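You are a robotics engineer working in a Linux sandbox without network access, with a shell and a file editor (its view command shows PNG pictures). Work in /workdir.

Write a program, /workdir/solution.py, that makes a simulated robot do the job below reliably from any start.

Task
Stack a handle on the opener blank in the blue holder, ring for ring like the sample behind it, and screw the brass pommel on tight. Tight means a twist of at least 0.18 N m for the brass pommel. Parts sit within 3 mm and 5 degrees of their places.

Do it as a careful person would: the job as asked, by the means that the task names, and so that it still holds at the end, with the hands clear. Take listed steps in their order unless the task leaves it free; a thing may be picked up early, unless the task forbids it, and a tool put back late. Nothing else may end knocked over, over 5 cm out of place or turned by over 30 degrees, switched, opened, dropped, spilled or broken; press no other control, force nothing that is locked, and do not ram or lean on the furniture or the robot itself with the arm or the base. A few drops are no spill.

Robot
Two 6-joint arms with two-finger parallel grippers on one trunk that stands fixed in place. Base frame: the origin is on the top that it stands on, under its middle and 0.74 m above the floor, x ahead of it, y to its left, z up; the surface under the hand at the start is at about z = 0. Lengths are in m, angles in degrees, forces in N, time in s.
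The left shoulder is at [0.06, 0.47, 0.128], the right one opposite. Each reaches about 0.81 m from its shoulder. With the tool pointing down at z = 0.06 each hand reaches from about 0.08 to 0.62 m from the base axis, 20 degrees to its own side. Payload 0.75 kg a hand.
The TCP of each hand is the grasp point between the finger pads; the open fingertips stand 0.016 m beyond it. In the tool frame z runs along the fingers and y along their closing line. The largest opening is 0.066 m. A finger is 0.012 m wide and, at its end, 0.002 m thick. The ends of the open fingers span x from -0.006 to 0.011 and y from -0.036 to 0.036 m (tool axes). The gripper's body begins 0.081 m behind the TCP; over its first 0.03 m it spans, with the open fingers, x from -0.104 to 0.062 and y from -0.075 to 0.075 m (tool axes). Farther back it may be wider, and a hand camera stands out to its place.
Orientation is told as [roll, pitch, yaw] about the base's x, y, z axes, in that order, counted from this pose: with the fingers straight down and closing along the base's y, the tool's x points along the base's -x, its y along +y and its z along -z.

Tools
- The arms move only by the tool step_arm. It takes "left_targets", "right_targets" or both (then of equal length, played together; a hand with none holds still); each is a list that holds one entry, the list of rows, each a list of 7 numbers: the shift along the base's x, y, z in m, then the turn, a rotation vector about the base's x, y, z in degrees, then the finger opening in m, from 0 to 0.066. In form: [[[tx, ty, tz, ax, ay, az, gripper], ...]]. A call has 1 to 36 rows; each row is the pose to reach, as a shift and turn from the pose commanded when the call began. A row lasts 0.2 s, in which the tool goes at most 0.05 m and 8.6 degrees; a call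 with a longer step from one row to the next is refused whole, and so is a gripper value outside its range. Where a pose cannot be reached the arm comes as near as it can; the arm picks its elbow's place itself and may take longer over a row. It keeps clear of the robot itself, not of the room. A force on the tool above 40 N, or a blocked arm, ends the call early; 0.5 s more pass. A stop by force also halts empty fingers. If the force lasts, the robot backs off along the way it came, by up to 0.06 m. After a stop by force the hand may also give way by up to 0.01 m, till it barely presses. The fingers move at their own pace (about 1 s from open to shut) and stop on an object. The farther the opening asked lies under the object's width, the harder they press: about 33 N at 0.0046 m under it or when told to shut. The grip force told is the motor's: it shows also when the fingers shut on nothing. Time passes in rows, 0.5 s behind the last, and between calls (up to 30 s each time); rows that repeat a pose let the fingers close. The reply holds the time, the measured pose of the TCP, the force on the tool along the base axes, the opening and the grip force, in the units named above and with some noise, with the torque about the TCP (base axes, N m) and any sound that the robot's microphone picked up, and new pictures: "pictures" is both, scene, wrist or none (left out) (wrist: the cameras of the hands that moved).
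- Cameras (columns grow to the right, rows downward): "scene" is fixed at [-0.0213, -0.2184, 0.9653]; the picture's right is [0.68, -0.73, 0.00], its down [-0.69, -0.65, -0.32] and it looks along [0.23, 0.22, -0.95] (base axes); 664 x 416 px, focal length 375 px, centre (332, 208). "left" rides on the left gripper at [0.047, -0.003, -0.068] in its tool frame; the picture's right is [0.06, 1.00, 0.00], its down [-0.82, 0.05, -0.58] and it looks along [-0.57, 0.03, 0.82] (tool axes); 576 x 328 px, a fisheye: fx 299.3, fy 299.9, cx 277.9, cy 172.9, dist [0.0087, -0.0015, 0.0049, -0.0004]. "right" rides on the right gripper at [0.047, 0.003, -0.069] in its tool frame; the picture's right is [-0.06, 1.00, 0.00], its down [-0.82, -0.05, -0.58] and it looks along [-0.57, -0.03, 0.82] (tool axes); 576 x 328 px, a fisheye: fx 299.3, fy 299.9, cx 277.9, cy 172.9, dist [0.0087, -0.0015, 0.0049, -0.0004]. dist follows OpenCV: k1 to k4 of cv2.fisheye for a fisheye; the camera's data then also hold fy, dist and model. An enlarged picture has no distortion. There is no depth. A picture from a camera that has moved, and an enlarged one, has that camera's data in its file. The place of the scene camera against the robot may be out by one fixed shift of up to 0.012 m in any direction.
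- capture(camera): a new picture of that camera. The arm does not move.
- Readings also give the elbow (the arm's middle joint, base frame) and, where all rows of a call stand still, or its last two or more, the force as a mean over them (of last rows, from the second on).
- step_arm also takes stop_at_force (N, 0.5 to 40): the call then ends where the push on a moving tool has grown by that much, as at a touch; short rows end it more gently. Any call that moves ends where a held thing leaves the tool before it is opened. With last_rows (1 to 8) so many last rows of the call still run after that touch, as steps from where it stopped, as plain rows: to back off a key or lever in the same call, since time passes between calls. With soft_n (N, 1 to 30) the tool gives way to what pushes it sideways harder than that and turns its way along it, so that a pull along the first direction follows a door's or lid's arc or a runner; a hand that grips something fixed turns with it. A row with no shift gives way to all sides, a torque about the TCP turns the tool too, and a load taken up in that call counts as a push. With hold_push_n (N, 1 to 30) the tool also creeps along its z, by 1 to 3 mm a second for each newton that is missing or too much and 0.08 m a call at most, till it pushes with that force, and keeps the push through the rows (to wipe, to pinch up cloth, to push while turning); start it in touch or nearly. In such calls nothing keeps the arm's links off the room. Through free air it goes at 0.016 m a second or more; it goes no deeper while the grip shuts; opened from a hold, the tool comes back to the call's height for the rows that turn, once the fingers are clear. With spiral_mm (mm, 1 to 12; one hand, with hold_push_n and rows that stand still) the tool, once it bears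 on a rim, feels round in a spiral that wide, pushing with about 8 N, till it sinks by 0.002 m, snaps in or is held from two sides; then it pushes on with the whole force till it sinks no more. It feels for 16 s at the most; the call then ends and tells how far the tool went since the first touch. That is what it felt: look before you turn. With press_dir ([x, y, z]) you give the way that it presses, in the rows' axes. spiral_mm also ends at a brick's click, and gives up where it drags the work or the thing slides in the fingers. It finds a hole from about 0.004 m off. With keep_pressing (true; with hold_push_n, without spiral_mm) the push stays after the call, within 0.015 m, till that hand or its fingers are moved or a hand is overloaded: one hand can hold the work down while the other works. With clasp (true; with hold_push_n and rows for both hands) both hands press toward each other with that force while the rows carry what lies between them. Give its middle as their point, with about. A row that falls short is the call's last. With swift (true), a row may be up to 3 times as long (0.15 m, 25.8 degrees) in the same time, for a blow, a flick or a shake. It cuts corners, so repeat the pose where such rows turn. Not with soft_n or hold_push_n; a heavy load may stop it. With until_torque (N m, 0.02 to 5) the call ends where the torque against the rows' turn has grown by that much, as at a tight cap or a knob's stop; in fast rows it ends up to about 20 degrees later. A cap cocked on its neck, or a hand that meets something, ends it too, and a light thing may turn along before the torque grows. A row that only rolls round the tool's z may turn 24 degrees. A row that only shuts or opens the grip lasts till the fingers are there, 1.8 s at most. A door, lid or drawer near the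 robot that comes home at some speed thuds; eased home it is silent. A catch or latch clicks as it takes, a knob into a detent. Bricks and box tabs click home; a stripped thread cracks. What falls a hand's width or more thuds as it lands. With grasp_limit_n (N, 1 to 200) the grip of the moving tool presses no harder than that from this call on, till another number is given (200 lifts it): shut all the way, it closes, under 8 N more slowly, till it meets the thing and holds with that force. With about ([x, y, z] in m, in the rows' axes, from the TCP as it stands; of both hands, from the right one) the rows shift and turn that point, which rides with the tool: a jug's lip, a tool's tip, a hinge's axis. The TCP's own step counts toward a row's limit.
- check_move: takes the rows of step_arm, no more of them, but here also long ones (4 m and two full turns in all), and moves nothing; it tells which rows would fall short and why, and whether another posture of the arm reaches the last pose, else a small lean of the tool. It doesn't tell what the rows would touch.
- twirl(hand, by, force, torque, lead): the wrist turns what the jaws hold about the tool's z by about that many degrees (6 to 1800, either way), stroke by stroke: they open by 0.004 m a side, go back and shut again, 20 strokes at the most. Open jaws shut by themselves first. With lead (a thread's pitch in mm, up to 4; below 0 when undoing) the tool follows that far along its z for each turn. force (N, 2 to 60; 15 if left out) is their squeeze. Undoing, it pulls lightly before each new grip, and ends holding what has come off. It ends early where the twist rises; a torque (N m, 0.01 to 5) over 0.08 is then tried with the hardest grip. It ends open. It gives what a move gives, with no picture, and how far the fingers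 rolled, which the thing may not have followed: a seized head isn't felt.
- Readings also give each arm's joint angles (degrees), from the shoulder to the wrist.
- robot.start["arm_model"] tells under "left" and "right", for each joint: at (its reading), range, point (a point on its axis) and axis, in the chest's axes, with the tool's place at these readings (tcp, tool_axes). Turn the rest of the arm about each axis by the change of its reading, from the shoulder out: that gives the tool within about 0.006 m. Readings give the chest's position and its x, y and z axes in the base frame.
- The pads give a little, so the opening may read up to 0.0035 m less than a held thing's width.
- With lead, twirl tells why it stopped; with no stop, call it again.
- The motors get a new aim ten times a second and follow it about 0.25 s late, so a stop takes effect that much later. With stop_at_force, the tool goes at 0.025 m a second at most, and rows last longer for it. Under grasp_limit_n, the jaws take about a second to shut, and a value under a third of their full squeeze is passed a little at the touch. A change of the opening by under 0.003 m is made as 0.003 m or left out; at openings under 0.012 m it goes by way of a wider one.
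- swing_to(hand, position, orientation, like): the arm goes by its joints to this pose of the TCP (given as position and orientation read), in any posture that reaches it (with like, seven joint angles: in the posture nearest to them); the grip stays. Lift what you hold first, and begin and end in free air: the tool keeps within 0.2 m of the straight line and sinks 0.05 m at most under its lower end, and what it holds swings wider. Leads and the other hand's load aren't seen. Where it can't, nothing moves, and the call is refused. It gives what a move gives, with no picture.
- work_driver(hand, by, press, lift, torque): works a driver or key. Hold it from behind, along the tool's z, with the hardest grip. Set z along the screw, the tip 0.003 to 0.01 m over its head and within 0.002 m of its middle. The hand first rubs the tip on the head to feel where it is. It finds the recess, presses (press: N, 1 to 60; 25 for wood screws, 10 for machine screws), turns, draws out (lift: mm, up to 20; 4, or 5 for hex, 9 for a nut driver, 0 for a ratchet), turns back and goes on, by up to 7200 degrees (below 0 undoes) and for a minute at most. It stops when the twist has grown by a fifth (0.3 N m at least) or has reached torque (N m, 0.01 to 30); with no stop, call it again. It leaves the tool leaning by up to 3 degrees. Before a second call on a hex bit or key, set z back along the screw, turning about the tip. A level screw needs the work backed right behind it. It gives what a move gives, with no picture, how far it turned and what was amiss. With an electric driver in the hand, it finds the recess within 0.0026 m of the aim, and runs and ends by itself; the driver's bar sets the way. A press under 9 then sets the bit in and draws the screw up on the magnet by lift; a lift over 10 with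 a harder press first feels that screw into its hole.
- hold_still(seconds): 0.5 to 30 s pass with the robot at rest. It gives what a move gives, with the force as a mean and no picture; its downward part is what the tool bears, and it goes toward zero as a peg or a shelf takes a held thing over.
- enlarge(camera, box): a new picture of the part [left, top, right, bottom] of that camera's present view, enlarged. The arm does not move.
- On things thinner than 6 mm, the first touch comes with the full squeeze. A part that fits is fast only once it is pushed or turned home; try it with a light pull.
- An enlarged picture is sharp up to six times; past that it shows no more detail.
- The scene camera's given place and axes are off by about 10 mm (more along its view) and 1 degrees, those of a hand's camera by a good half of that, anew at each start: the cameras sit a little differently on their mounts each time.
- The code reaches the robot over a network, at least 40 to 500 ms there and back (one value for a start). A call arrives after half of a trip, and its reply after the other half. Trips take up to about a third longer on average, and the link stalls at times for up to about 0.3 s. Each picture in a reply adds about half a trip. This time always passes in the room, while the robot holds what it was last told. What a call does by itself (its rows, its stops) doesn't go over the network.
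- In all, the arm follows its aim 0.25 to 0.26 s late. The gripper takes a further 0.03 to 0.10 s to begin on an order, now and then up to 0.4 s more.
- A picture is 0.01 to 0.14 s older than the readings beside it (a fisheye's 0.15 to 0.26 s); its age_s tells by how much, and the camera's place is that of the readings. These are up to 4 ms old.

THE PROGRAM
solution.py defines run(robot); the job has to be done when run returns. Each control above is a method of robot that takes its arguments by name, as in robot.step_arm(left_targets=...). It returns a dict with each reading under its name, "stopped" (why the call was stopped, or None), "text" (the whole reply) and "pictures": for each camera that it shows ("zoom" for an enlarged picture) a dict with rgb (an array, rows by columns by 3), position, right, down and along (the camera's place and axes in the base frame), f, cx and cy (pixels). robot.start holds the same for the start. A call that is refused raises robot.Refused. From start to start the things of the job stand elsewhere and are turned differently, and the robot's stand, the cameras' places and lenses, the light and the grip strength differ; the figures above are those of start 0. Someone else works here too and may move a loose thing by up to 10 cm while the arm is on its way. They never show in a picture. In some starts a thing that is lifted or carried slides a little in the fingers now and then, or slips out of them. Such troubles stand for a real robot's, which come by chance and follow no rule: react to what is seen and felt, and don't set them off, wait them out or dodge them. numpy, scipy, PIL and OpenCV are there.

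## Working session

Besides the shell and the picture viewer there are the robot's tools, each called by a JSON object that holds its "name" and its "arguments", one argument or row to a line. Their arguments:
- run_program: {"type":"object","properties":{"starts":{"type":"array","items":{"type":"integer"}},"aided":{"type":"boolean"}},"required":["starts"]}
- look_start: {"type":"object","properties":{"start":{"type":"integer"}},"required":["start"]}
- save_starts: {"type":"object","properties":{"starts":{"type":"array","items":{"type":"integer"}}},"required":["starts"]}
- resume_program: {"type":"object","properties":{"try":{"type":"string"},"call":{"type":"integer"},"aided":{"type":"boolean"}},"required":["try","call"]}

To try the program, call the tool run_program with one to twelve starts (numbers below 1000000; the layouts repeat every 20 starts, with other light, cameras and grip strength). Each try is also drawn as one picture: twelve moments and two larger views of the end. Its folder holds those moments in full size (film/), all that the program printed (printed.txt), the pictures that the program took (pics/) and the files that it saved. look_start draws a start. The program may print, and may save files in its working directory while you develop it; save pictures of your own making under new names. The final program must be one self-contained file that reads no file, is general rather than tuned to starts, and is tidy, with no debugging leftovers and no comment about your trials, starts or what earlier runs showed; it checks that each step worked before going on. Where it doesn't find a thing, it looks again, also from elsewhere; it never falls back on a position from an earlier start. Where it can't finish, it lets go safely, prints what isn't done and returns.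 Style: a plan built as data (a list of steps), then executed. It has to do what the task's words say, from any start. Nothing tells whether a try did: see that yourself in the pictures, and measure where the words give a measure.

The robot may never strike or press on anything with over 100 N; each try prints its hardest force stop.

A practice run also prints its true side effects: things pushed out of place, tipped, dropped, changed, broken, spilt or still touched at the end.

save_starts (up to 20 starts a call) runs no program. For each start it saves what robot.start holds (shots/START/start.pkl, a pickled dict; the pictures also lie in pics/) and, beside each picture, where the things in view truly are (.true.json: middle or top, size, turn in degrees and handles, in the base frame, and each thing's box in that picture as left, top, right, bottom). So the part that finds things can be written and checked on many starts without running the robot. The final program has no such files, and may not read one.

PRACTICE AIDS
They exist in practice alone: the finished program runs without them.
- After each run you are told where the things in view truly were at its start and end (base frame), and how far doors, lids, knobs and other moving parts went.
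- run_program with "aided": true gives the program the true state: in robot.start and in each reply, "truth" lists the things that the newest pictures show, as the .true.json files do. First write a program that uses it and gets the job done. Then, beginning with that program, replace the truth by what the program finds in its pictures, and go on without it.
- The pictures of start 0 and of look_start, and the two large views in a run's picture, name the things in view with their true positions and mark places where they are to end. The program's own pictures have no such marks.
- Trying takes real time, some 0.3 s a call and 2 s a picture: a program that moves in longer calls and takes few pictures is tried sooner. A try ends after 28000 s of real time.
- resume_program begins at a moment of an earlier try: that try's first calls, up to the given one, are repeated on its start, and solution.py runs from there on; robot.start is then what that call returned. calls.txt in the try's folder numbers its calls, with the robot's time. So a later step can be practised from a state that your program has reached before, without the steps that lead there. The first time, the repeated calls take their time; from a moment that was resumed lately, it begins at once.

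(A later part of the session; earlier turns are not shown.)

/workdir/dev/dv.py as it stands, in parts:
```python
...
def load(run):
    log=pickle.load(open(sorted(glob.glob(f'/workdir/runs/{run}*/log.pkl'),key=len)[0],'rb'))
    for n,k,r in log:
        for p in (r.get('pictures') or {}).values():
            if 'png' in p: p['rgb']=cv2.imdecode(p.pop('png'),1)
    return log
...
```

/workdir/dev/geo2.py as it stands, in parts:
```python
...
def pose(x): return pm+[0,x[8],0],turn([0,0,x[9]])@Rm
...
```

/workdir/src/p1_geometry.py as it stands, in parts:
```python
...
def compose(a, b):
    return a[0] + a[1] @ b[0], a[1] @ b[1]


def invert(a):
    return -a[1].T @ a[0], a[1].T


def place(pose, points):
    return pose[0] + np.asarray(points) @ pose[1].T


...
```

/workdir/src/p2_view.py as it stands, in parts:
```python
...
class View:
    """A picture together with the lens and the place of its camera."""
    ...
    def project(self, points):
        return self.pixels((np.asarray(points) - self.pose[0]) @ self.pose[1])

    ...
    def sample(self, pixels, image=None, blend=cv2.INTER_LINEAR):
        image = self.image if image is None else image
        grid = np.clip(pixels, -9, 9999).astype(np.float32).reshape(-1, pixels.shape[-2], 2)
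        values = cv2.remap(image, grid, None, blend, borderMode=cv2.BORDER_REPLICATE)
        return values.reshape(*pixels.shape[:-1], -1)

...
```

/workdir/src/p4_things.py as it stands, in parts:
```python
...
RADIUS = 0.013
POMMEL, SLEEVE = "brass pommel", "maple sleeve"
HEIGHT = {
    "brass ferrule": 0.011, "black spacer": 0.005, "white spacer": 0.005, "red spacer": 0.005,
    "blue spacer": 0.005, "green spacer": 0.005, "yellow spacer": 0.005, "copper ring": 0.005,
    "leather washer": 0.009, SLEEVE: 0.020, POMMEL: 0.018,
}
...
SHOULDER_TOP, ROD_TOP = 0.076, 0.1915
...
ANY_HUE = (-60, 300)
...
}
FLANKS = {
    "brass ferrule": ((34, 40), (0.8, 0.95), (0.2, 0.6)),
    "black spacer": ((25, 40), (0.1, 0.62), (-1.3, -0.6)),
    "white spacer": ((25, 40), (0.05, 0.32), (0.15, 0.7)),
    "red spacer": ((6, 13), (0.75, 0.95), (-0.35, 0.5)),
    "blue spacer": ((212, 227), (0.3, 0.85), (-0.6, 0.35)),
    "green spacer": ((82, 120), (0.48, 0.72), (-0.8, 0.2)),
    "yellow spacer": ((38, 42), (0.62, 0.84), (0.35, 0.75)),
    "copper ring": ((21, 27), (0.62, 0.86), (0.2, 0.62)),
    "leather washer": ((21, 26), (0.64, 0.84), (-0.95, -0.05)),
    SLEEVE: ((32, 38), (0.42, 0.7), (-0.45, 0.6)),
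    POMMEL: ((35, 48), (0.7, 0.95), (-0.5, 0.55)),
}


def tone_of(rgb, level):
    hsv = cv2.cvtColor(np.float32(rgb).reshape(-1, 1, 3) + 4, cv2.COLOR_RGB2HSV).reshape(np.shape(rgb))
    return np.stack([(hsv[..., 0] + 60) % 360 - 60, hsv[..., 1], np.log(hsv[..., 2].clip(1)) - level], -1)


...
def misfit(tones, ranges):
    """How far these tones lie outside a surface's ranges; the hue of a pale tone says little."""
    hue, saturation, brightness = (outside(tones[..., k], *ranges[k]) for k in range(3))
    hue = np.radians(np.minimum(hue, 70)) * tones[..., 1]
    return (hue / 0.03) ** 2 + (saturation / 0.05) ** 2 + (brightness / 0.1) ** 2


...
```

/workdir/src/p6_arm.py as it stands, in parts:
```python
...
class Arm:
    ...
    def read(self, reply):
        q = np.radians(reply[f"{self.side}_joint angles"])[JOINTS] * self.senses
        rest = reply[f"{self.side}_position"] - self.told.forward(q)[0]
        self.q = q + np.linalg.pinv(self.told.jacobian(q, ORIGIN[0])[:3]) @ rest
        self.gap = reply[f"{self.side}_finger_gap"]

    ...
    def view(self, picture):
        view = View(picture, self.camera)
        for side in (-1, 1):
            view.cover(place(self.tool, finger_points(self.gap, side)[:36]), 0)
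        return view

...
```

```bash
cd /workdir; cat src/p7_bench.py src/p8_survey.py
```

```text
# ---------------------------------------------------------------- what stands on the table

@dataclass(eq=False)
class Part:
    """A ring or the pommel: its middle and axis, and how badly each kind would explain it."""
    kind: str
    pose: tuple
    doubt: dict = field(default_factory=dict)

    @property
    def axis(self):
        return self.pose[1][:, 2]

    @property
    def top(self):
        upright = abs(self.axis[2])
        return self.pose[0][2] + HEIGHT[self.kind] / 2 * upright + RADIUS * np.sqrt(max(0, 1 - upright ** 2))


def block(pose, half_x, half_y, top, rounding=0.0, forward=0.0):
    """An obstacle that stands on the table: a box with rounded corners."""
    x, y, _ = place(pose, [forward, 0, 0])
    return x, y, np.radians(heading(pose[1][:, 0])), half_x - rounding, half_y - rounding, rounding, top


def post(point, radius, top):
    return block(standing(*point[:2]), radius, radius, top, radius)


def corners(pose, half_x, half_y, top, forward=0.0):
    return place(pose, lattice((forward - half_x, forward + half_x), (-half_y, half_y), (0, top)))


class Bench:
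    """All that is known of the things on the table."""

    def __init__(self, shoulders):
        self.shoulders = shoulders
        self.boards, self.parts, self.stacked = [], [], []
        self.holder = self.sample = self.tip = None

    @property
    def stack_top(self):
        return SHOULDER_TOP + sum(HEIGHT[kind] for kind in self.stacked)

    def note(self, part):
        """Add a part that was seen, together with what earlier looks at that place showed."""
        for known in [known for known in self.parts if norm((known.pose[0] - part.pose[0])[:2]) < 0.022]:
            self.parts.remove(known)
            least = min(known.doubt.values())
            part.doubt = {kind: doubt + 0.7 * min(known.doubt[kind] - least, 12) for kind, doubt in part.doubt.items()}
        part.kind = min(part.doubt, key=part.doubt.get)
        self.parts.append(part)

    def supports(self, point, within):
        """Heights at which a part near this point may rest."""
        heights = set()
        for board in self.boards:
            local = place(invert(board), point)
            inside = BOARD_HALF - np.abs(local[:2]).max()
            if np.linalg.norm((PEGS - local)[:, :2], axis=1).min() < within:
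                heights.add(PEDESTAL_TOP)
            if inside > -within:
                heights.add(BOARD_TOP)
            if inside > within:
                return sorted(heights)
        return sorted(heights | {0.0})

    def obstacles(self, without=None):
        solids = [block(ORIGIN, 5, 5, 0), post(ORIGIN[0], 0.05, 0.11), block(ORIGIN, 0.1, 0.028, 1, 0.028, -0.07)]
        for shoulder in self.shoulders:
            foot = standing(*shoulder[:2])
            solids += [block(foot, 0.16, 0.105, 0.03, 0.06, -0.055), post(shoulder, 0.075, 0.16)]
        for board in self.boards:
            solids.append(block(board, BOARD_HALF, BOARD_HALF, BOARD_TOP))
            solids += [post(peg, 0.007, 0.021) for peg in place(board, PEGS)
                       if without is None or norm((peg - without.pose[0])[:2]) > 0.004]
        if self.holder is not None:
            solids += [block(self.holder, 0.03, 0.05, 0.01), block(self.holder, 0.015, 0.031, 0.03),
                       block(self.holder, 0.006, 0.022, 0.066), post(self.tip, RADIUS + 0.001, self.stack_top),
                       post(self.tip, 0.004, ROD_TOP)]
        if self.sample is not None:
            solids += [block(self.sample, 0.037, 0.05, 0.032), post(self.sample[0], 0.022, 0.203),
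                       block(self.sample, 0.004, 0.04, 0.225, forward=0.032), block(self.sample, 1, 2, 2, forward=1.27)]
        for part in self.parts:
            if part is not without:
                solids.append(post(part.pose[0], RADIUS if abs(part.axis[2]) > 0.98 else 0.016, part.top))
        return np.array(solids)

    def cover(self, view):
        """Mark what the tall things hide in a picture."""
        view.cover(corners(ORIGIN, 0.05, 0.05, 0.06), 2)
        if self.holder is not None:
            view.cover(corners(self.holder, 0.03, 0.05, 0.02), 2)
            view.cover(corners(self.holder, 0.016, 0.018, self.stack_top + 0.003), 2)
        if self.sample is not None:
            view.cover(corners(self.sample, 0.036, 0.05, 0.03), 2)
            view.cover(corners(self.sample, 0.024, 0.04, 0.225, 0.01), 2)


def clearance(body, obstacles):
    """The least distance between each set of balls and the obstacles."""
    centres, radii = body
    least = np.full(len(centres), 0.1)
    low, high = centres.min((0, 1)), centres.max((0, 1))
    for x, y, yaw, half_x, half_y, rounding, top in obstacles:
        span = np.hypot(half_x, half_y) + rounding + 0.08
        if top < low[2] - 0.08 or (np.array([x, y]) < low[:2] - span).any() or (np.array([x, y]) > high[:2] + span).any():
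            continue
        dx, dy = centres[..., 0] - x, centres[..., 1] - y
        along = np.abs(dx * np.cos(yaw) + dy * np.sin(yaw)) - half_x
        across = np.abs(dy * np.cos(yaw) - dx * np.sin(yaw)) - half_y
        distance = beyond(beyond(along, across) - rounding, centres[..., 2] - top) - radii
        least = np.minimum(least, distance.min(1))
    return least


def beyond(a, b):
    """Signed distance from a corner, given the signed distances from its two faces."""
    return np.hypot(np.maximum(a, 0), np.maximum(b, 0)) + np.minimum(np.maximum(a, b), 0)


def spot_parts(view, level, area, z):
    """Places at height z where the picture shows something round or of a part's colour."""
    grid = Grid(area, 0.001)
    pixels = grid.pixels(view, z)
    blur = max(0.3, 0.0004 * view.scale(np.r_[area.mean(0), z]))
    flat = view.sample(pixels, cv2.GaussianBlur(view.image, (0, 0), blur))
    shown = view.shows(pixels)
    offsets = np.stack(np.meshgrid(*[np.arange(-22, 23)] * 2, indexing="ij"), -1).astype(np.float32)
    distance = np.linalg.norm(offsets, axis=2)

    def mean_over(image, stamp, weight=1):
        return cv2.filter2D(image.astype(np.float32), -1, stamp * weight / stamp.sum(), borderType=cv2.BORDER_CONSTANT)

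    grain, band = edge_grain(flat, 0.9) * shown[..., None], np.exp(-0.5 * (distance - 12.7) ** 2)
    outward = doubled(unit(offsets[..., ::-1]))
    roundness = sum(mean_over(grain[..., k], band, outward[..., k]) for k in (0, 1))
    face, around = (np.float32((distance > low) & (distance < high)) for low, high in ((4.5, 10.5), (16, 22)))
    tones = tone_of(flat, level)
    table, wood = (misfit(tones, SURFACES[name]) for name in ("table", "wood"))
    colour = np.zeros_like(roundness)
    for kind in HEIGHT:
        ground = np.minimum(9, table if kind == SLEEVE else np.minimum(table, wood + 1))
        member = shown * (0.5 + 0.5 * np.tanh((ground - misfit(tones, FACES[kind])) / 2))
        apart = 1 - 0.55 * mean_over(member + ~shown, around)
        if kind == SLEEVE:
            apart = 0.25 + 0.75 * mean_over(shown & (table < wood), around)
        colour = np.maximum(colour, mean_over(member, face) * apart)
    score, spots = colour + roundness, []
    while score.max() > 0.85:
        i, j = np.unravel_index(score.argmax(), score.shape)
        spots.append(grid.point((i, j), z))
        cv2.circle(score, (int(j), int(i)), 21, 0, -1)
    return spots


def circle(radius, z=0.0):
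    angle = np.arange(24) * np.pi / 12
    return np.c_[radius * np.cos(angle), radius * np.sin(angle), np.full(24, z)]


def tone_at(view, level, pose, points):
    """The middling tone of those of these points of a body that the picture shows."""
    pixels = view.project(place(pose, points))
    shown = view.shows(pixels)
    return tone_of(np.median(view.sample(pixels)[shown if shown.any() else ~shown], axis=0), level)


def face_tone(view, level, pose, z):
    return tone_at(view, level, pose, np.vstack([circle(radius, z) for radius in (0.0065, 0.0085, 0.0105)]))


def colour_doubt(view, level, kind, pose):
    """How unlike this kind's the face, the hole and the flank of a part at this pose look."""
    height, eye = HEIGHT[kind], place(invert(pose), view.pose[0])
    top = np.sign(eye[2]) * height * (0.35 if kind == POMMEL else 0.5)
    face = face_tone(view, level, pose, top)
    hole = min(tone_at(view, level, pose, circle(radius, top))[2] for radius in (0.0015, 0.0022, 0.0028, 0.0034))
    shade = (-0.1, 9) if kind == POMMEL else (-9, -0.8) if height > 0.01 else (-9, 9 if "black" in kind else -0.25)
    wall = np.vstack([circle(RADIUS, share * height) for share in (-0.2, 0, 0.2)])
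    flank = tone_at(view, level, pose, wall[wall[:, :2] @ unit(eye[:2]) > 0.7 * RADIUS])
    slant, scale = abs(unit(eye)[2]), view.scale(pose[0])
    return (min(1, 2 * slant) * (min(misfit(face, FACES[kind]), 25) + min((outside(hole - face[2], *shade) / 0.1) ** 2, 9))
            + min(1, np.sqrt(1 - slant ** 2) * height * scale / 4) ** 2 * min(misfit(flank, FLANKS[kind]), 16))


def on_sight(view, point, z):
    """The point at height z that lies in line with this one in the picture."""
    sight = point - view.pose[0]
    return view.pose[0] + sight * (z - view.pose[0][2]) / sight[2]


def identify(view, level, spot, bench):
    """Fit each likely kind of part, standing on what is there, to a spot; return the best, or None."""
    face = face_tone(view, level, (spot, np.eye(3)), 0)
    fits, doubt = {}, dict.fromkeys(HEIGHT, 40.0)
    for kind in sorted(HEIGHT, key=lambda kind: misfit(face, FACES[kind]))[:5]:
        outline, height = part_outline(kind), HEIGHT[kind]
        starts = []
        for support in (0.0, BOARD_TOP, PEDESTAL_TOP):
            middle = on_sight(view, spot, support + height - (0.007 if kind == POMMEL else 0)) * [1, 1, 0]
            if support in bench.supports(middle, 0.008):
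                starts.append(view.align(outline, (middle + (support + height / 2) * UP, np.eye(3)), 0.005))
        if starts and misfit(face, FACES[kind]) < 25:
            pose = max(starts, key=lambda start: start[1])[0]
            fits[kind] = fit = view.fit(outline, pose, [0.01, 0.01, 0.003, 0.02, 0.02, 0.001])
            usual = 0.92 if kind == POMMEL else 0.82
            doubt[kind] = colour_doubt(view, level, kind, fit.pose) + 30 * (usual - fit.support)
    kind = min(doubt, key=doubt.get)
    return Part(kind, fits[kind].pose, doubt) if doubt[kind] < 13 and fits[kind].seen > 0.6 else None

# ---------------------------------------------------------------- looking round

@dataclass
class Sighting:
    """A fixture's pose in a hand camera's frame, with the weight of its six coordinates."""
    arm: Arm
    q: np.ndarray
    fixture: Fixture
    relative: tuple
    weight: np.ndarray


class Survey:
    """Moves the arms clear of what is known, looks, and keeps the bench and the arms' errors up to date."""

    def __init__(self, robot):
        self.robot = robot
        self.arms = [Arm(robot, side) for side in ("left", "right")]
        self.bench = Bench([arm.told.shoulder for arm in self.arms])
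        self.scene_level = table_level(View(robot.start["pictures"]["scene"]))
        self.sightings = []
        self.errors = np.zeros((2, len(Arm.ERROR_SPREAD)))

    def travel(self, arm, goal, opening=None, hold=1):
        """Take an arm to these joint angles by the shortest way that clears everything."""
        for other in self.arms:
            if other is not arm and goal is not arm.home:
                self.park(other)
        arm.opening = arm.opening if opening is None else opening
        obstacles, gap = self.bench.obstacles(), max(arm.gap, arm.opening)
        heights = (0, 0.08, 0.14, 0.2, 0.255, 0.29) if self.sightings else (0.3,)
        ways = [arm.rows_along([arm.q, arm.lifted(arm.q, first), arm.lifted(goal, last), goal])
                for first, last in product(heights, repeat=2)]
        best = None
        for way in sorted(ways, key=len):
            fine = np.vstack([arm.q, *(np.linspace(a, b, 4)[1:] for a, b in zip([arm.q, *way], way))])
            room = clearance(arm.body(fine, gap, arm.load), obstacles)
            gone = np.r_[0, np.cumsum(np.linalg.norm(np.diff(arm.linkage.forward(fine)[0], axis=0), axis=1))]
            wanted = np.minimum(room[0] + 0.15 * gone, room[-1] + 0.15 * (gone[-1] - gone)).clip(max=0.025)
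            lack = (wanted - room).max()
            if best is None or lack < best[0]:
                best = lack, way
            if lack < 0.002:
                break
        if best[0] > 0.015:
            raise Setback(f"the {arm.side} arm has no free way")
        arm.play(best[1], hold, free=hold > 0)
        if np.abs(arm.q - goal).max() > np.radians(12):
            raise Setback(f"the {arm.side} arm fell short of its goal")

    def park(self, arm):
        if np.abs(arm.q - arm.home).max() > np.radians(12):
            self.travel(arm, arm.home, hold=0)

    def viewpoint(self, arm, point, distance, yaws, tilts=(0, -10, 10, 20, 30)):
        """Joint angles that show a point above the open fingertips, or None."""
        obstacles = self.bench.obstacles()
        sight = arm.mount[0] + distance * arm.mount[1] @ unit(np.array([0, -0.17, 1]))
        for yaw, tilt in product(yaws, tilts):
            axes = attitude(yaw, tilt)
            q = arm.linkage.inverse((point - axes @ sight, axes))
            if arm.can_take(q) and clearance(arm.body(q, WIDE_OPEN), obstacles)[0] > 0.035:
                return q
        return None

    def nearest_arms(self, point):
        return sorted(self.arms, key=lambda arm: norm(point - arm.told.shoulder))

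    def overlook(self, arm, point, distance=0.38, turned=0, half_width=160):
        """A wide picture of a point from above, or None where the arm can't show it."""
        yaws = arm.bearing(point) + turned + np.array([0, 20, -20, 45, -45])
        q = self.viewpoint(arm, point, distance, yaws)
        if q is None:
            return None
        self.travel(arm, q, WIDE_OPEN, hold=2)
        return arm.look(point, half_width)

    def scene(self):
        for arm in self.arms:
            self.park(arm)
        return View(self.robot.capture(camera="scene")["pictures"]["scene"])

    def sight(self, arm, view, fixture, near=None):
        """Find a fixture in a hand's picture and learn the arm's errors from it; its pose, or None."""
        poses = find_fixture(view, arm.level, fixture, 2)
        poses = [pose for pose in poses if near is None or norm(pose[0] - near[0]) < 0.12]
        if not poses:
            return None
        sight = unit(poses[0][0] - view.pose[0])
        starts = [view.align(fixture.outline, nudged(poses[0], np.r_[depth * sight, 0, 0, yaw]), 0.012)
                  for depth, yaw in product((-0.016, -0.008, 0, 0.008, 0.016), (-0.05, 0, 0.05))]
        fit = max((view.fit(fixture.outline, pose, [0.01] * 3 + [0.04] * 3)
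                   for pose, _ in sorted(starts, key=lambda start: -start[1])[:3]), key=lambda fit: fit.support)
        if fit.support < 0.35 or fit.seen < 0.5:
            return None
        lever = np.eye(6)
        lever[:3, 3:] = np.cross(np.eye(3), fit.pose[0] - view.pose[0]).T
        spread = (np.linalg.inv(0.1 * fit.information + np.eye(6))
                  + lever @ np.diag(np.square([0.0007] * 3 + [0.002] * 3)) @ lever.T)
        if fixture is not HOLDER:
            spread += np.diag([1, 1, 0, 0, 0, 1])
        relative = compose(invert(view.pose), fit.pose)
        self.sightings.append(Sighting(arm, arm.q, fixture, relative, np.linalg.cholesky(np.linalg.inv(spread)).T))
        self.calibrate()
        view.pose = arm.camera
        position, axes = compose(view.pose, relative)
        return standing(*position[:2], np.radians(heading(axes[:, 0])))

    def calibrate(self):
        """Choose the arms' errors so that all fixtures stand level on the table and the holder in one place."""
        def residuals(flat):
            errors = flat.reshape(self.errors.shape)
            models = {arm: arm.with_errors(own * Arm.ERROR_SPREAD) for arm, own in zip(self.arms, errors)}
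            poses = [compose(compose(models[s.arm][0].forward(s.q), models[s.arm][1]), s.relative) for s in self.sightings]
            holders = [pose for pose, s in zip(poses, self.sightings) if s.fixture is HOLDER]
            rows = [flat]
            for pose, s in zip(poses, self.sightings):
                same = holders if s.fixture is HOLDER else [pose]
                x, y, _ = np.mean([other[0] for other in same], axis=0)
                facing = sum(other[1][:, 0] * np.sign(other[1][:, 0] @ pose[1][:, 0]) for other in same)
                rows.append(s.weight @ difference(pose, standing(x, y, np.radians(heading(facing)))))
            return np.concatenate(rows)

        solution = least_squares(residuals, self.errors.ravel(), loss="soft_l1", f_scale=2.5, max_nfev=8, ftol=1e-3)
        self.errors = solution.x.reshape(self.errors.shape)
        for arm, own in zip(self.arms, self.errors):
            arm.linkage, arm.mount = arm.with_errors(own * Arm.ERROR_SPREAD)

    def sweep(self, first):
        """Wide pictures from either hand: of these points, then of the whole table."""
        others = [np.array([x, y, 0]) for x, y in product((0.25, 0.42, 0.1), (0, 0.22, -0.22))]
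        for point in [*first, *others]:
            for arm in self.nearest_arms(point):
                view = self.overlook(arm, point, 0.42)
                if view is not None:
                    yield arm, view
                    break

    def seat_cameras(self):
        for arm in self.arms:
            if not arm.seat_camera(View(self.robot.start["pictures"][arm.side])):
                self.travel(arm, arm.lifted(arm.home + [0.4 * np.sign(-arm.told.shoulder[1]), 0, 0, 0, 0, 0], 0.3), WIDE_OPEN, 2)
                if not arm.seat_camera(View(self.robot.capture(camera=arm.side)["pictures"][arm.side])):
                    raise Setback(f"the {arm.side} camera doesn't show its fingers")

    def find_fixtures(self):
        """Place the boards, the holder and the sample roughly."""
        bench = self.bench

        def search(view, level):
            for pose in find_fixture(view, level, BOARD, 2):
                if len(bench.boards) < 2 and all(norm(pose[0] - board[0]) > 0.15 for board in bench.boards):
                    bench.boards.append(pose)
            bench.holder = bench.holder or next(iter(find_fixture(view, level, HOLDER)), None)
            bench.sample = bench.sample or next(iter(find_fixture(view, level, SAMPLE)), None)
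            if bench.holder is not None:
                bench.tip = bench.holder[0] + ROD_TOP * UP
            return len(bench.boards) == 2 and bench.holder is not None and bench.sample is not None

        if search(self.scene(), self.scene_level):
            return
        between = [np.mean([board[0] for board in bench.boards], axis=0)] if bench.boards else []
        if not any(search(view, arm.level) for arm, view in self.sweep(between)):
            raise Setback("the boards, the holder and the sample aren't all to be seen")

    def note_parts(self, arm, view, point, within):
        """Bring the list of parts up to date with what a hand's picture shows round a point."""
        bench = self.bench
        bench.cover(view)
        area = np.array([point[:2] - within, point[:2] + within])
        earlier = list(bench.parts)
        for spot in spot_parts(view, arm.level, area, 0.021):
            part = identify(view, arm.level, spot, bench)
            if part is not None:
                bench.note(part)
        for part in [part for part in earlier if part in bench.parts]:
            round_it = view.project(part.pose[0] + lattice((-0.018, 0.018), (-0.018, 0.018), [0]))
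            if view.shows(round_it).all() and np.abs(part.pose[0] - point)[:2].max() < within - 0.015:
                bench.parts.remove(part)

    def survey_board(self, index, arm, distance, turned):
        board = self.bench.boards[index]
        view = self.overlook(arm, board[0], distance, turned)
        pose = view and self.sight(arm, view, BOARD, board)
        if pose is None:
            return False
        self.bench.boards[index], arm.level = pose, table_level(view)
        self.note_parts(arm, view, pose[0], 0.2)
        return True

    def survey_holder(self, arm, turned):
        bench = self.bench
        view = self.overlook(arm, bench.holder[0], 0.38, turned, 70)
        pose = view and self.sight(arm, view, HOLDER, bench.holder)
        if pose is None:
            return False
        bench.holder, bench.tip = pose, pose[0] + ROD_TOP * UP
        return True

    def survey_with(self, side):
        """Show an arm its board from two sides, and the holder."""
        arm = next(arm for arm in self.arms if arm.side == side)
        index = int(np.argmin([norm(board[0] - arm.told.shoulder) for board in self.bench.boards]))
        for look, ways in ((lambda way: self.survey_board(index, arm, *way), [(0.38, -35), (0.42, 0), (0.38, 60)]),
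                           (lambda way: self.survey_holder(arm, way), [0, 50, -50]),
                           (lambda way: self.survey_board(index, arm, *way), [(0.29, 35), (0.35, 35), (0.38, -60)])):
            if not any(map(look, ways)):
                raise Setback(f"the {side} hand's camera doesn't find its board or the holder")

    def face(self, pose, turned):
        """A hand's picture of an upright handle from the front, or None."""
        middle = pose[0] + 0.125 * UP
        yaws = heading(pose[1][:, 0]) + turned + np.array([0, 15, -15, 30, -30])
        for arm in self.nearest_arms(middle):
            q = self.viewpoint(arm, middle, 0.26, yaws, (30, 20, 10))
            if q is not None:
                self.travel(arm, q, WIDE_OPEN, hold=2)
                return arm, arm.look(middle, 135)
        return None, None
```

```bash
cd /workdir; cat src/p9_hands.py; cat dev/t1.py dev/rec.py
```

```text
# ---------------------------------------------------------------- handling the parts

RING_TILTS = (20, 26, 32, 38, 45)
BACK_OFF = 0.035


@dataclass
class Grasp:
    cost: float
    arm: Arm
    part: Part
    pose: tuple
    opening: float

    @property
    def hover(self):
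        return shifted(self.pose, -BACK_OFF * self.pose[1][:, 2])


def holds(kind, tilts):
    """Ways to have a part between the pads: cost, the tool's tilt, and the part's middle in its frame."""
    half = HEIGHT[kind] / 2
    flank = np.linspace(-half, 0.001 if kind == POMMEL else half, 21)
    ways = []
    for tilt, deep in product(tilts, np.arange(0.003, 0.0225, 0.0015)):
        for across in (0.0005,) if tilt == 0 else (0.004, 0.007):
            x, z = across - flank * np.sin(np.radians(tilt)), deep - flank * np.cos(np.radians(tilt))
            low, high, _ = finger_section(FINGERTIP - z)
            touch = ((z < FINGERTIP) & (x > low) & (x < high)).mean() * np.ptp(flank)
            overhang = (FINGERTIP - deep) * np.cos(np.radians(tilt)) - half
            if touch > 0.0028 and overhang < (-0.002 if tilt == 0 else 0.006):
                cost = (2 * (1 - touch / np.ptp(flank)) + 60 * max(0, overhang - 0.002)
                        + 0.3 * (across > 0.005) + abs(tilt - tilts[0]) / 12)
                ways.append((cost, tilt, np.array([across, 0, deep])))
    return ways


def upright(load, yaw):
    """The tool's attitude, at this heading, that stands a held part upright."""
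    axes = attitude(yaw, 0)
    return swing(axes @ load.axis, UP) @ axes


def underside(load):
    return load.pose[0] - load.axis * HEIGHT[load.kind] / 2


def carrying(load, axes, point):
    """The tool's pose that has the middle of the held part's underside at this point."""
    return point - axes @ underside(load), axes


class Hands(Survey):
    """Takes parts up and puts them on the rod."""

    def rod_approach(self, arm, load):
        """The heading at which an arm best brings a load to the rod, and where it hovers to see both; or None."""
        obstacles, tip = self.bench.obstacles(), self.bench.tip
        for elbow, turned, aside in product(np.radians([42, 28]), (0, 15, -15, 30, -30, 50, -50, 90, -90), (0, 0.01)):
            yaw = arm.bearing(tip) + turned
            axes = upright(load, yaw)
            eye = axes @ (arm.mount[0] - underside(load))
            above = max(0.012, (0.02 - aside) * eye[2] / max(0.02, norm(eye[:2]) - RADIUS))
            hover = carrying(load, axes, tip + above * UP - aside * unit(eye * [1, 1, 0]))
            q = np.array([arm.linkage.inverse(pose) for pose in (hover, carrying(load, axes, tip - 0.004 * UP))])
            if arm.can_take(q).all() and q[0, 2] > elbow and clearance(arm.body(q[0], 0.03), obstacles)[0] > 0.008:
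                return yaw, hover
        return None

    def rod_tilts(self, arm, kind, tilts):
        """Those of these tilts with which an arm can bring such a part to the rod."""
        loads = [Part(kind, (np.array([0.002, 0, 0.01]), attitude(0, tilt).T)) for tilt in tilts]
        return [tilt for tilt, load in zip(tilts, loads) if self.rod_approach(arm, load)]

    def best_grasp(self, arm, part, tilts, all_tilts):
        """The cheapest grasp of a part that the arm can take without touching anything else, or None."""
        centre, level = part.pose[0], abs(part.axis[2]) > 0.99
        supports = np.array(self.bench.supports(centre, 0.004)) + HEIGHT[part.kind] / 2
        error = centre[2] - supports[np.abs(supports - centre[2]).argmin()]
        error = UP * error * (level and abs(error) < 0.005)
        first_yaw = arm.bearing(centre) if level else heading(part.axis)
        axes = [part.axis] if level or part.kind == POMMEL else [part.axis, -part.axis]
        options = []
        for axis, yaw in product(axes, first_yaw + np.arange(0, 360, 12)):
            frames = {tilt: swing(UP, axis) @ attitude(yaw, tilt) for tilt in tilts}
            awkward = {tilt: abs((heading(-frame[:, 0]) - arm.bearing(centre) + 180) % 360 - 180) / 100
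                       for tilt, frame in frames.items()}
            options += [(cost + awkward[tilt] + dearer, centre - error - frames[tilt] @ middle, frames[tilt], opening)
                        for cost, tilt, middle in self.holds[part.kind, all_tilts] if tilt in tilts and frames[tilt][2, 2] < -0.5
                        for dearer, opening in ((0, 0.042), (0.4, 0.034))]
        options.sort(key=lambda option: option[0])
        obstacles, best = self.bench.obstacles(without=part), None
        for first in range(0, len(options), 80):
            if best is not None and best.cost < options[first][0] + 0.1:
                break
            costs, positions, frames, openings = map(np.array, zip(*options[first:first + 80]))
            q, q_mid, q_hover = (arm.linkage.inverse((positions - back * frames[..., 2], frames))
                                 for back in (0, 0.012, BACK_OFF))
            for opening in np.unique(openings):
                rows = np.flatnonzero((openings == opening) & arm.can_take(q) & arm.can_take(q_hover))
                if len(rows):
                    room = np.min([clearance(arm.body(at[rows], gap), obstacles) - spare for at, gap, spare in (
                        (q, opening, 0), (q, 2 * RADIUS, 0), (q_mid, opening, 0), (q_hover, opening, 0.004))], axis=0)
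                    total = np.where(room > 0, costs[rows] + 500 * np.maximum(0, 0.0033 - room), np.inf)
                    k = rows[total.argmin()]
                    if total.min() < (np.inf if best is None else best.cost):
                        best = Grasp(total.min(), arm, part, (positions[k] + error, frames[k]), opening)
        return best

    def inspect(self, arm, part):
        """Measure a part from close by; if it is gone or is something else, say so."""
        bench = self.bench
        view = arm.look(part.pose[0], 105)
        bench.cover(view)
        area = np.array([part.pose[0][:2] - 0.05, part.pose[0][:2] + 0.05])
        spots = sorted(spot_parts(view, arm.level, area, part.top), key=lambda spot: norm(spot - part.pose[0]))
        for spot in spots[:3]:
            found = identify(view, arm.level, spot, bench)
            if found is not None:
                bench.note(found)
                if found.kind == part.kind:
                    found.pose = self.refine(view, found)
                    break
        else:
            found = None
        if part in bench.parts:
            bench.parts.remove(part)
        if found is None:
            raise Setback(f"the {part.kind} isn't where it was")
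        return found

    def refine(self, view, part):
        """Fit a part more freely; one that doesn't stand level shows by a better fit at a slant."""
        outline = part_outline(part.kind)
        level = view.fit(outline, part.pose, [0.01, 0.01, 0.004, 0.01, 0.01, 0.001],
                         prior=(part.pose[0], np.eye(3)))
        return level.pose[0], np.eye(3)

    def pick(self, grasp, tilts, all_tilts):
        arm = grasp.arm
        for _ in range(4):
            self.travel(arm, arm.linkage.inverse(grasp.hover), grasp.opening)
            part = self.inspect(arm, grasp.part)
            grasp = self.best_grasp(arm, part, tilts, all_tilts)
            if grasp is None:
                raise Setback(f"the {part.kind} can't be reached as it lies")
            change = difference(grasp.hover, arm.tool)
            if norm(change[:3]) < 0.014 and norm(change[3:]) < np.radians(15):
                break
        else:
            raise Setback(f"the {part.kind} doesn't keep its place")
        middle = place(invert(grasp.pose), part.pose[0])
        near = shifted(grasp.pose, 0.002 * UP)
        arm.opening = grasp.opening
        arm.slide(shifted(grasp.pose, -0.018 * grasp.pose[1][:, 2]), near, step=0.009, hold=1)
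        try:
            if not arm.settle(near, middle, 0.0015, 0.0012):
                raise Setback(f"the fingers didn't get down to the {part.kind}")
            arm.steer(grasp.pose, middle)
            arm.jaws(0)
            if not 0.021 < arm.gap < 0.028:
                raise Setback(f"the fingers didn't close on the {part.kind}")
        except Setback:
            arm.jaws(grasp.opening)
            arm.slide(grasp.hover)
            raise
        position, axes = compose(invert(arm.tool), part.pose)
        axis = axes[:, 2] * (1 if part.kind == POMMEL else -np.sign(axes[2, 2]))
        arm.load = Part(part.kind, (position * [1, 0, 1], swing(UP, axis)))
        self.bench.parts.remove(part)
        arm.slide(shifted(arm.tool, 0.03 * UP), step=0.01)

    def measure_load(self, arm, view):
        """Find how the part now lies in the fingers."""
        outline, expected = part_outline(arm.load.kind), compose(arm.tool, arm.load.pose)
        best = None
        for pitch, depth in product((0, 0.2, -0.2, 0.45, -0.45), (0, 0.004, -0.004)):
            start = nudged(expected, np.r_[depth * unit(expected[0] - view.pose[0]), pitch * arm.tool[1][:, 1]])
            fit = view.fit(outline, view.align(outline, start, 0.008)[0], [0.003] * 3 + [0.1] * 3)
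            if best is None or fit.support > best.support + 0.02:
                best = fit
            if best.support > 0.6:
                break
        if best.support < 0.3:
            raise Setback(f"the {arm.load.kind} doesn't show in the fingers")
        arm.load = replace(arm.load, pose=compose(invert(arm.tool), best.pose))
        view.cover(place(best.pose, outline(place(invert(best.pose), view.pose[0]))[0]), 2)

    def measure_tip(self, view):
        """Find the rod's end; the blank has some play in its holder."""
        bench = self.bench
        outline, sight = tip_outline(ROD_TOP - bench.stack_top), unit(bench.tip - view.pose[0])
        fits = []
        for depth in (0, 0.005, -0.005):
            start, _ = view.align(outline, (bench.tip + depth * sight, np.eye(3)), 0.012)
            fits.append(view.fit(outline, start, [0.01, 0.01, 0.002, 0.01, 0.01, 0.001],
                                 prior=(np.r_[start[0][:2], ROD_TOP], np.eye(3))))
        best = max(fits, key=lambda fit: fit.support)
        if best.support < 0.3 or best.seen < 0.7:
            raise Setback("the rod's end doesn't show")
        bench.tip = best.pose[0]

    def line_up(self, arm):
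        """Bring the held part just over the rod's end; return the tool's attitude there."""
        bench = self.bench
        for look in range(3):
            approach = self.rod_approach(arm, arm.load)
            if approach is None:
                raise Setback(f"the {arm.load.kind} can't be brought to the rod as it is held")
            yaw, hover = approach
            change = difference(hover, arm.tool)
            if look and norm(change[:3]) < 0.012 and norm(change[3:]) < np.radians(5):
                break
            self.travel(arm, arm.linkage.inverse(hover), hold=2)
            view = arm.look((bench.tip + place(arm.tool, arm.load.pose[0])) / 2, 100)
            self.measure_load(arm, view)
            self.measure_tip(view)
        axes = upright(arm.load, yaw)
        near = carrying(arm.load, axes, bench.tip + 0.004 * UP)
        arm.slide(shifted(near, 0.005 * UP), near, step=0.007, hold=1, free=True)
        if not arm.settle(near, underside(arm.load), 0.0007, 0.002):
            raise Setback(f"the {arm.load.kind} doesn't come to rest over the rod")
        return axes

    def thread(self, arm):
        """Put the held ring on the rod, lower it to the stack and let it go."""
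        bench, load = self.bench, arm.load
        axes = self.line_up(arm)
        load = arm.load
        entered = carrying(load, axes, bench.tip - 0.0055 * UP)
        arm.slide(entered, step=0.004, hold=1)
        if arm.miss(entered, underside(load))[2] > 0.003:
            arm.slide(shifted(entered, 0.02 * UP))
            raise Setback(f"the {load.kind} caught on the rod's end")
        heights = np.arange(bench.stack_top + 0.002, ROD_TOP - 0.005, 0.001)
        foot = bench.holder[0]
        points = foot + (bench.tip - foot) * heights[:, None] / ROD_TOP
        q = arm.linkage.inverse((points - axes @ underside(load), np.tile(axes, (len(points), 1, 1))))
        barred = ~arm.can_take(q) | (clearance(arm.body(q, 0.022), bench.obstacles()) < 0.002)
        if not barred[-1]:
            lowest = np.flatnonzero(barred).max(initial=-1) + 1
            arm.slide(carrying(load, axes, points[lowest]), step=0.011)
        arm.jaws(0.04)
        arm.load = None
        view = arm.look(np.r_[bench.tip[:2], bench.stack_top + HEIGHT[load.kind]], 90)
        bench.stacked.append(load.kind)
        arm.slide(shifted(arm.tool, 0.035 * unit(axes[:, 0] * [1, 1, 0]) + 0.012 * UP), step=0.02)

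def run(robot):
    J=Hands(robot); J.holds={(k,RING_TILTS):holds(k,RING_TILTS) for k in RINGS}
    J.seat_cameras(); J.find_fixtures()
    for side in('left','right'): J.survey_with(side)
    arm,view=J.face(J.bench.sample,0); J.bench.sample=J.sight(arm,view,SAMPLE,J.bench.sample) or J.bench.sample

    for kind in ['brass ferrule','black spacer','leather washer','copper ring','maple sleeve']:
        G=[]
        for arm in J.arms:
            tl=J.rod_tilts(arm,kind,RING_TILTS)
            G+=[(g,tl) for p in J.bench.parts if p.kind==kind for g in [J.best_grasp(arm,p,tl,RING_TILTS)] if g]
        g,tl=min(G,key=lambda g:g[0].cost); print(kind,g.arm.side,g.cost,tl)
        J.pick(g,tl,RING_TILTS); J.thread(g.arm)

import pickle as _pk, time as _tm, traceback as _tb
class _Rec:
    def __init__(s,r): s._r=r; s.start=r.start; s.Refused=r.Refused; s.log=[('start',{},s._slim(r.start))]
    def _slim(s,r):
        r=dict(r); r['pictures']={c:{**{k:v for k,v in p.items() if k!='rgb'},'png':cv2.imencode('.png',p['rgb'])[1]} for c,p in (r.get('pictures') or {}).items()}; return r
    def __getattr__(s,n):
        def f(**k):
            try: r=getattr(s._r,n)(**k)
            except s.Refused as e: s.log.append((n,k,{'refused':str(e)})); raise
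            s.log.append((n,k,s._slim(r))); return r
        return f
_run=run
def run(robot):
    r=_Rec(robot)
    try: _run(r)
    except Exception: _tb.print_exc()
    finally: _pk.dump(r.log,open('log.pkl','wb'))
```

```bash
cd /workdir; cat dev/dv.py dev/vb.py dev/m1.py dev/lg.py; cat dev/ss3.py; cat dev/ss1.py
```

```text
import sys,pickle,glob,json,time
sys.path.insert(0,'/workdir/dev')
from mont import mont
for f in sorted(glob.glob('/workdir/src/p*.py')): exec(compile(open(f).read(),f,'exec'))
np.set_printoptions(precision=4,suppress=True,linewidth=220)
def load(run):
    log=pickle.load(open(sorted(glob.glob(f'/workdir/runs/{run}*/log.pkl'),key=len)[0],'rb'))
    for n,k,r in log:
        for p in (r.get('pictures') or {}).values():
            if 'png' in p: p['rgb']=cv2.imdecode(p.pop('png'),1)
    return log
class End(BaseException): pass
class Replay:
    class Refused(Exception): pass
    def __init__(s,log): s.log=log; s.start=log[0][2]; s.i=0
    def __getattr__(s,n):
        def f(**k):
            s.i+=1
            if s.i>=len(s.log) or s.log[s.i][0]!=n: raise End(f'{s.i} {n}')
            if 'refused' in s.log[s.i][2]: raise s.Refused(s.log[s.i][2]['refused'])
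            return s.log[s.i][2]
        return f
def pics(log): return [(i,c,p) for i,(n,k,r) in enumerate(log) for c,p in (r.get('pictures') or {}).items()]
def start(s): return pickle.load(open(f'/workdir/shots/{s}/start.pkl','rb'))
def truth(s):
    T={}
    for f in glob.glob(f'/workdir/shots/{s}/pics/*.true.json'):
        d=json.load(open(f)); d=d if isinstance(d,list) else d.get('things',d)
        for t in d: T[(t['name'],tuple(t['centre']))]=t
    return list(T.values())
def draw(v,uv,col=(255,0,255),scale=1,im=None):
    im=cv2.resize(v.image.astype(np.uint8),None,fx=scale,fy=scale,interpolation=cv2.INTER_CUBIC) if im is None else im
    for x in uv:
        if np.abs(x).max()<5000: cv2.circle(im,tuple(int(k) for k in np.round((x+.5)*scale-.5)),1 if scale>1 else 0,col,-1)
    return im
def crop(im,uv,pad=20,size=500):
    c=(uv.min(0)+uv.max(0))/2; h=(uv.max(0)-uv.min(0)).max()/2+pad; k=size/2/h
    M=np.array([[k,0,size/2-k*c[0]],[0,k,size/2-k*c[1]]]); return cv2.warpAffine(im,M,(size,size),flags=cv2.INTER_CUBIC),uv*k+M[:,2]
def show(v,outline,pose,size=500,pad=20,col=(255,0,255)):
    uv=v.trace(outline,pose)[1]; ins=uv[((uv>0)&(uv<v.size)).all(1)]
    im,_=crop(v.image.astype(np.uint8),ins,pad,size); c=(ins.min(0)+ins.max(0))/2; k=size/2/((ins.max(0)-ins.min(0)).max()/2+pad)
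    for x in (uv-c)*k+size/2:
        if np.abs(x).max()<5000: cv2.circle(im,tuple(int(round(t)) for t in x),1,col,-1)
    return im
def fitdims(D,model,x,sig,reaches=(6,6,4,4,3,3,2,2,2)):
    """D: list of [view,pose,spread,arg]; model(x,eye,arg)->outline ; joint refinement"""
    x=np.array(x,float); x0=x.copy(); P0=[d[1] for d in D]; n=len(x)
    for reach in reaches:
        rows=[];rhs=[];W=[]
        for k,(v,pose,sp,arg) in enumerate(D):
            ol=lambda e,x=x:model(x,e,arg); off,uv,nr=v.trace(ol,pose); d,w=v.edges(uv,nr,reach)
            J=np.zeros((len(d),n+6*len(D))); g=((v.project(pose[0]+off+1e-5*np.eye(3)[:,None])-uv)*nr).sum(2).T/1e-5
            J[:,n+6*k:n+6*k+6]=np.c_[g,np.cross(off,g)]
            for i in range(n):
                for e in (1e-7,-1e-7):
                    o2=v.trace(lambda ey:model(x+np.eye(n)[i]*e,ey,arg),pose)[0]
                    if len(o2)==len(off): J[:,i]=((o2-off)*g).sum(1)/e; break
            rows.append(J);rhs.append(d);W.append(w)
        J=np.vstack(rows);d=np.concatenate(rhs);w=np.concatenate(W)
        S=np.diag(1/np.concatenate([np.ones(n)*sig]+[dd[2] for dd in D])**2); e0=np.concatenate([x0-x]+[difference(p,dd[1]) for p,dd in zip(P0,D)]); t=np.zeros(J.shape[1])
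        for _ in range(5):
            r=d-J@t; ww=w/(1+(3*r/reach)**2)**2; H=J.T@(J*ww[:,None])+S; t=np.linalg.solve(H,J.T@(ww*d)+S@e0)
        x=x+t[:n]
        for k,dd in enumerate(D): dd[1]=nudged(dd[1],t[n+6*k:n+6*k+6])
    print('dims',x*1000,'\n  sd',np.sqrt(np.diag(np.linalg.inv(H)))[:n]*1000,'med',np.median(np.abs(r[w>0])))
    return x
from dv import *
import dv,inspect
def verbose_colour():
    src=inspect.getsource(dv.colour_doubt).replace("    return (min(1, 2","    if scale>1500: print('      ',kind,'face',face.round(2),'hole %.2f'%(hole-face[2]),'flank',flank.round(2),'slant %.2f'%slant)\n    return (min(1, 2"); exec(src,dv.__dict__)
    src=inspect.getsource(dv.identify).replace("    return Part(kind","    if view.scale(spot)>1500: print('   spot',spot,[(k[:8],round(float(doubt[k]),1),round(fits[k].support,2)) for k in fits])\n    return Part(kind"); exec(src,dv.__dict__)
def replay(prog,r):
    exec(open(f'/workdir/dev/{prog}.py').read().replace("J=Hands(robot)","global J; J=Hands(robot)"),dv.__dict__)
    try: dv.run(Replay(load(r)))
    except (End,Exception) as e: print('ENDED',repr(e))
    return dv.J
from dv import *
L=load(sys.argv[1]); P=pics(L)[int(sys.argv[2]) if len(sys.argv)>2 else 0:][:int(sys.argv[3]) if len(sys.argv)>3 else 12]
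ims=[]
for i,c,p in P:
    im=p['rgb'].copy(); cv2.putText(im,f'{i} {c}',(5,25),0,.8,(255,0,255),2); ims.append(im)
import inspect; mont(ims,'/workdir/tmp/m.png',4 if len(ims)>6 else 3,480 if len(ims)>6 else 576)
from dv import *
L=load(sys.argv[1]); a=int(sys.argv[2]); b=int(sys.argv[3]) if len(sys.argv)>3 else 9999; side='left'
for i,(n,k,r) in enumerate(L):
    for h in('left','right'):
        if h+'_targets' in k or k.get('hand')==h: side=h
    if not a<=i<=b: continue
    if 't' not in r or side+'_position' not in r: print(i,n,str(r.get('refused',''))); continue
    rows=k.get(side+'_targets',[[]])[0]
    print(i,n[:5],side[0],'%.1f'%r['t'],len(rows),np.round(np.array(r[side+'_position'])*1000,1),np.round(r[side+'_orientation']).astype(int),'F',np.round(r[side+'_contact_force']).astype(int),'gap %.1f g%.0f'%(r[side+'_finger_gap']*1000,r[side+'_gripper_force']),r['stopped'] or '',[x for x in r['text'].split('\n') if 'sound' in x.lower() or 'heard' in x.lower()])
from ds import *
S=pickle.load(open('/workdir/tmp/ss.pkl','rb')); G={}
SEQ=['brass ferrule','black spacer','red spacer','white spacer','leather washer','leather washer','copper ring',SLEEVE,'copper ring','leather washer','leather washer','white spacer','blue spacer','black spacer',POMMEL]
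for vd,lv,P,rel,l2 in S:
    v=View.__new__(View); v.__dict__=vd; P=compose(v.pose,rel)
    e=place(invert(P),v.pose[0]); a=np.arctan2(e[1],e[0])+np.linspace(-.8,.8,17); z0=.0755
    for i,k in enumerate(SEQ):
        A,Z=np.meshgrid(a,z0+np.linspace(.0015,min(HEIGHT[k]-.0015,.009 if k==POMMEL else 1),6)); z0+=HEIGHT[k]
        G.setdefault((i,k),[]).append(tone_of(np.median(v.sample(v.project(place(P,np.stack([.013*np.cos(A),.013*np.sin(A),Z],-1)))),(0,1)),l2))
for k,T in G.items(): T=np.array(T); print(k,*[np.percentile(T[:,i],[0,50,100]).round(2 if i else 0) for i in range(3)])
from vb import *
S=[]
_s=Survey.sight
def sight(self,arm,view,fixture,near=None):
    r=_s(self,arm,view,fixture,near)
    if fixture is SAMPLE: S.append((view.__dict__|{'_grain':{}},arm.level,r,self.sightings[-1].relative,table_level(view)))
    return r
Survey.sight=sight
import io,contextlib
for r in ['007_start0']+[f'008_start{s}' for s in (1,2,3,6,7,8,11,12,14,17)]:
    with contextlib.redirect_stdout(io.StringIO()): replay('t2',r)
    print(r,len(S),S[-1][2] and S[-1][2][0],S[-1][1],S[-1][4],compose(S[-1][0]['pose'],S[-1][3])[0])
pickle.dump(S,open('/workdir/tmp/ss.pkl','wb'))
```

View /workdir/start0/pics/000_scene.png

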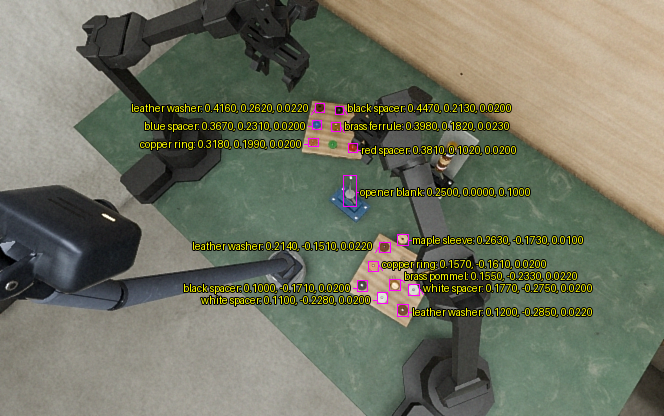

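```bash
cd /workdir; python3 - <<'E'
import re
s=open('src/p4_things.py').read()
a=s.index('FLANKS = {'); b=s.index('}\n',a)+2
s=s[:a]+'''FLANKS = {
    "brass ferrule": ((34, 49), (0.8, 1), (-0.3, 0.6)),
    "black spacer": (ANY_HUE, (0, 0.62), (-2, -0.6)),
    "white spacer": (ANY_HUE, (0, 0.32), (0.15, 0.9)),
    "red spacer": ((4, 13), (0.75, 1), (-0.35, 0.65)),
    "blue spacer": ((209, 227), (0.3, 0.95), (-0.6, 0.45)),
    "green spacer": ((82, 130), (0.48, 0.85), (-0.8, 0.4)),
    "yellow spacer": ((38, 44), (0.62, 0.9), (0.4, 0.85)),
    "copper ring": ((21, 30), (0.66, 1), (0, 0.62)),
    "leather washer": ((21, 26), (0.64, 0.84), (-1.1, -0.05)),
    SLEEVE: ((32, 38), (0.38, 0.7), (-0.45, 0.8)),
    POMMEL: ((35, 48), (0.7, 1), (-0.5, 0.55)),
}
'''+s[b:]
open('src/p4_things.py','w').write(s)
E
cat >> src/p7_bench.py <<'E'


def flank_misfits(view, level, pose, heights):
    """For each kind, how unlike it the front of an upright handle looks at each of these heights."""
    eye = place(invert(pose), view.pose[0])
    angle, z = np.meshgrid(np.arctan2(eye[1], eye[0]) + np.linspace(-0.8, 0.8, 25), heights)
    pixels = view.project(place(pose, np.stack([RADIUS * np.cos(angle), RADIUS * np.sin(angle), z], -1)))
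    tones = tone_of(np.median(view.sample(pixels), axis=1), level)
    return {kind: np.log1p(misfit(tones, FLANKS[kind])) for kind in HEIGHT}


def read_stack(view, level, pose):
    """The kinds of a finished handle's parts from the bottom up, and how badly they explain the picture."""
    cell, below = 0.0005, 6
    heights = SHOULDER_TOP + cell * (np.arange(260) - below + 0.5)
    misfits = flank_misfits(view, level, pose, heights)
    best = {row: (0.3 * abs(row - below), ()) for row in range(2 * below)}
    readings = []
    for row in range(len(heights)):
        if row not in best:
            continue
        cost, kinds = best[row]
        for kind, height in HEIGHT.items():
            rows = round(height / cell)
            body = misfits[kind][row + 2:row + (20 if kind == POMMEL else rows - 2)]
            if kind == POMMEL and abs(heights[row] - ROD_TOP + 0.008) < 0.0045:
                readings.append((cost + body.sum(), [*kinds, kind]))
            elif kind != POMMEL and row + rows < len(heights):
                for end in (row + rows - 1, row + rows, row + rows + 1):
                    total = cost + 1 + rows * body.mean() + 2 * (end != row + rows)
                    if total < best.get(end, (np.inf,))[0]:
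                        best[end] = total, (*kinds, kind)
    cost, kinds = min(readings)
    return kinds, cost
E
cat > dev/ss4.py <<'E'
from ds import *
S=pickle.load(open('/workdir/tmp/ss.pkl','rb'))
SEQ=['brass ferrule','black spacer','red spacer','white spacer','leather washer','leather washer','copper ring',SLEEVE,'copper ring','leather washer','leather washer','white spacer','blue spacer','black spacer',POMMEL]
for vd,lv,P,rel,l2 in S:
    v=View.__new__(View); v.__dict__=vd; P=compose(v.pose,rel)
    for dl in (0,-.15,.15):
        k,c=read_stack(v,l2+dl,P); print(dl,round(c,1),k==SEQ or [x[:4] for x in k],end=' | ')
    print()
E
python3 dev/ss4.py
```

```text
0 20.6 True | -0.15 49.2 ['bras', 'blac', 'red ', 'whit', 'copp', 'copp', 'copp', 'copp', 'copp', 'mapl', 'copp', 'leat', 'leat', 'whit', 'blue', 'blac', 'bras'] | 0.15 41.3 True | 
0 22.4 True | -0.15 21.4 True | 0.15 60.6 True | 
0 30.9 True | -0.15 122.2 ['bras', 'blac', 'red ', 'whit', 'copp', 'copp', 'copp', 'copp', 'mapl', 'copp', 'copp', 'copp', 'copp', 'copp', 'whit', 'blue', 'blac', 'bras'] | 0.15 24.3 True | 
0 36.9 True | -0.15 44.8 True | 0.15 55.8 True | 
0 20.9 True | -0.15 20.5 True | 0.15 41.5 True | 
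0 18.4 True | -0.15 36.4 ['bras', 'blac', 'red ', 'whit', 'copp', 'copp', 'copp', 'copp', 'mapl', 'copp', 'copp', 'copp', 'copp', 'copp', 'whit', 'blue', 'blac', 'bras'] | 0.15 18.7 True | 
0 30.9 ['bras', 'blac', 'red ', 'whit', 'copp', 'copp', 'copp', 'copp', 'copp', 'mapl', 'copp', 'leat', 'leat', 'whit', 'blue', 'blac', 'bras'] | -0.15 114.3 ['bras', 'blac', 'red ', 'whit', 'copp', 'copp', 'copp', 'copp', 'mapl', 'copp', 'copp', 'copp', 'copp', 'copp', 'whit', 'blue', 'blac', 'bras'] | 0.15 17.4 True | 
0 20.7 True | -0.15 38.7 ['bras', 'blac', 'red ', 'whit', 'copp', 'copp', 'copp', 'copp', 'copp', 'mapl', 'copp', 'leat', 'leat', 'whit', 'blue', 'blac', 'bras'] | 0.15 23.1 True | 
0 24.4 True | -0.15 24.5 True | 0.15 26.8 True | 
0 23.5 True | -0.15 38.9 ['bras', 'blac', 'red ', 'whit', 'copp', 'copp', 'copp', 'copp', 'copp', 'mapl', 'copp', 'leat', 'leat', 'whit', 'blue', 'blac', 'bras'] | 0.15 38.4 True | 
0 20.9 True | -0.15 39.0 ['bras', 'blac', 'red ', 'whit', 'leat', 'leat', 'copp', 'mapl', 'copp', 'copp', 'copp', 'leat', 'whit', 'blue', 'blac', 'bras'] | 0.15 21.9 True | 
```

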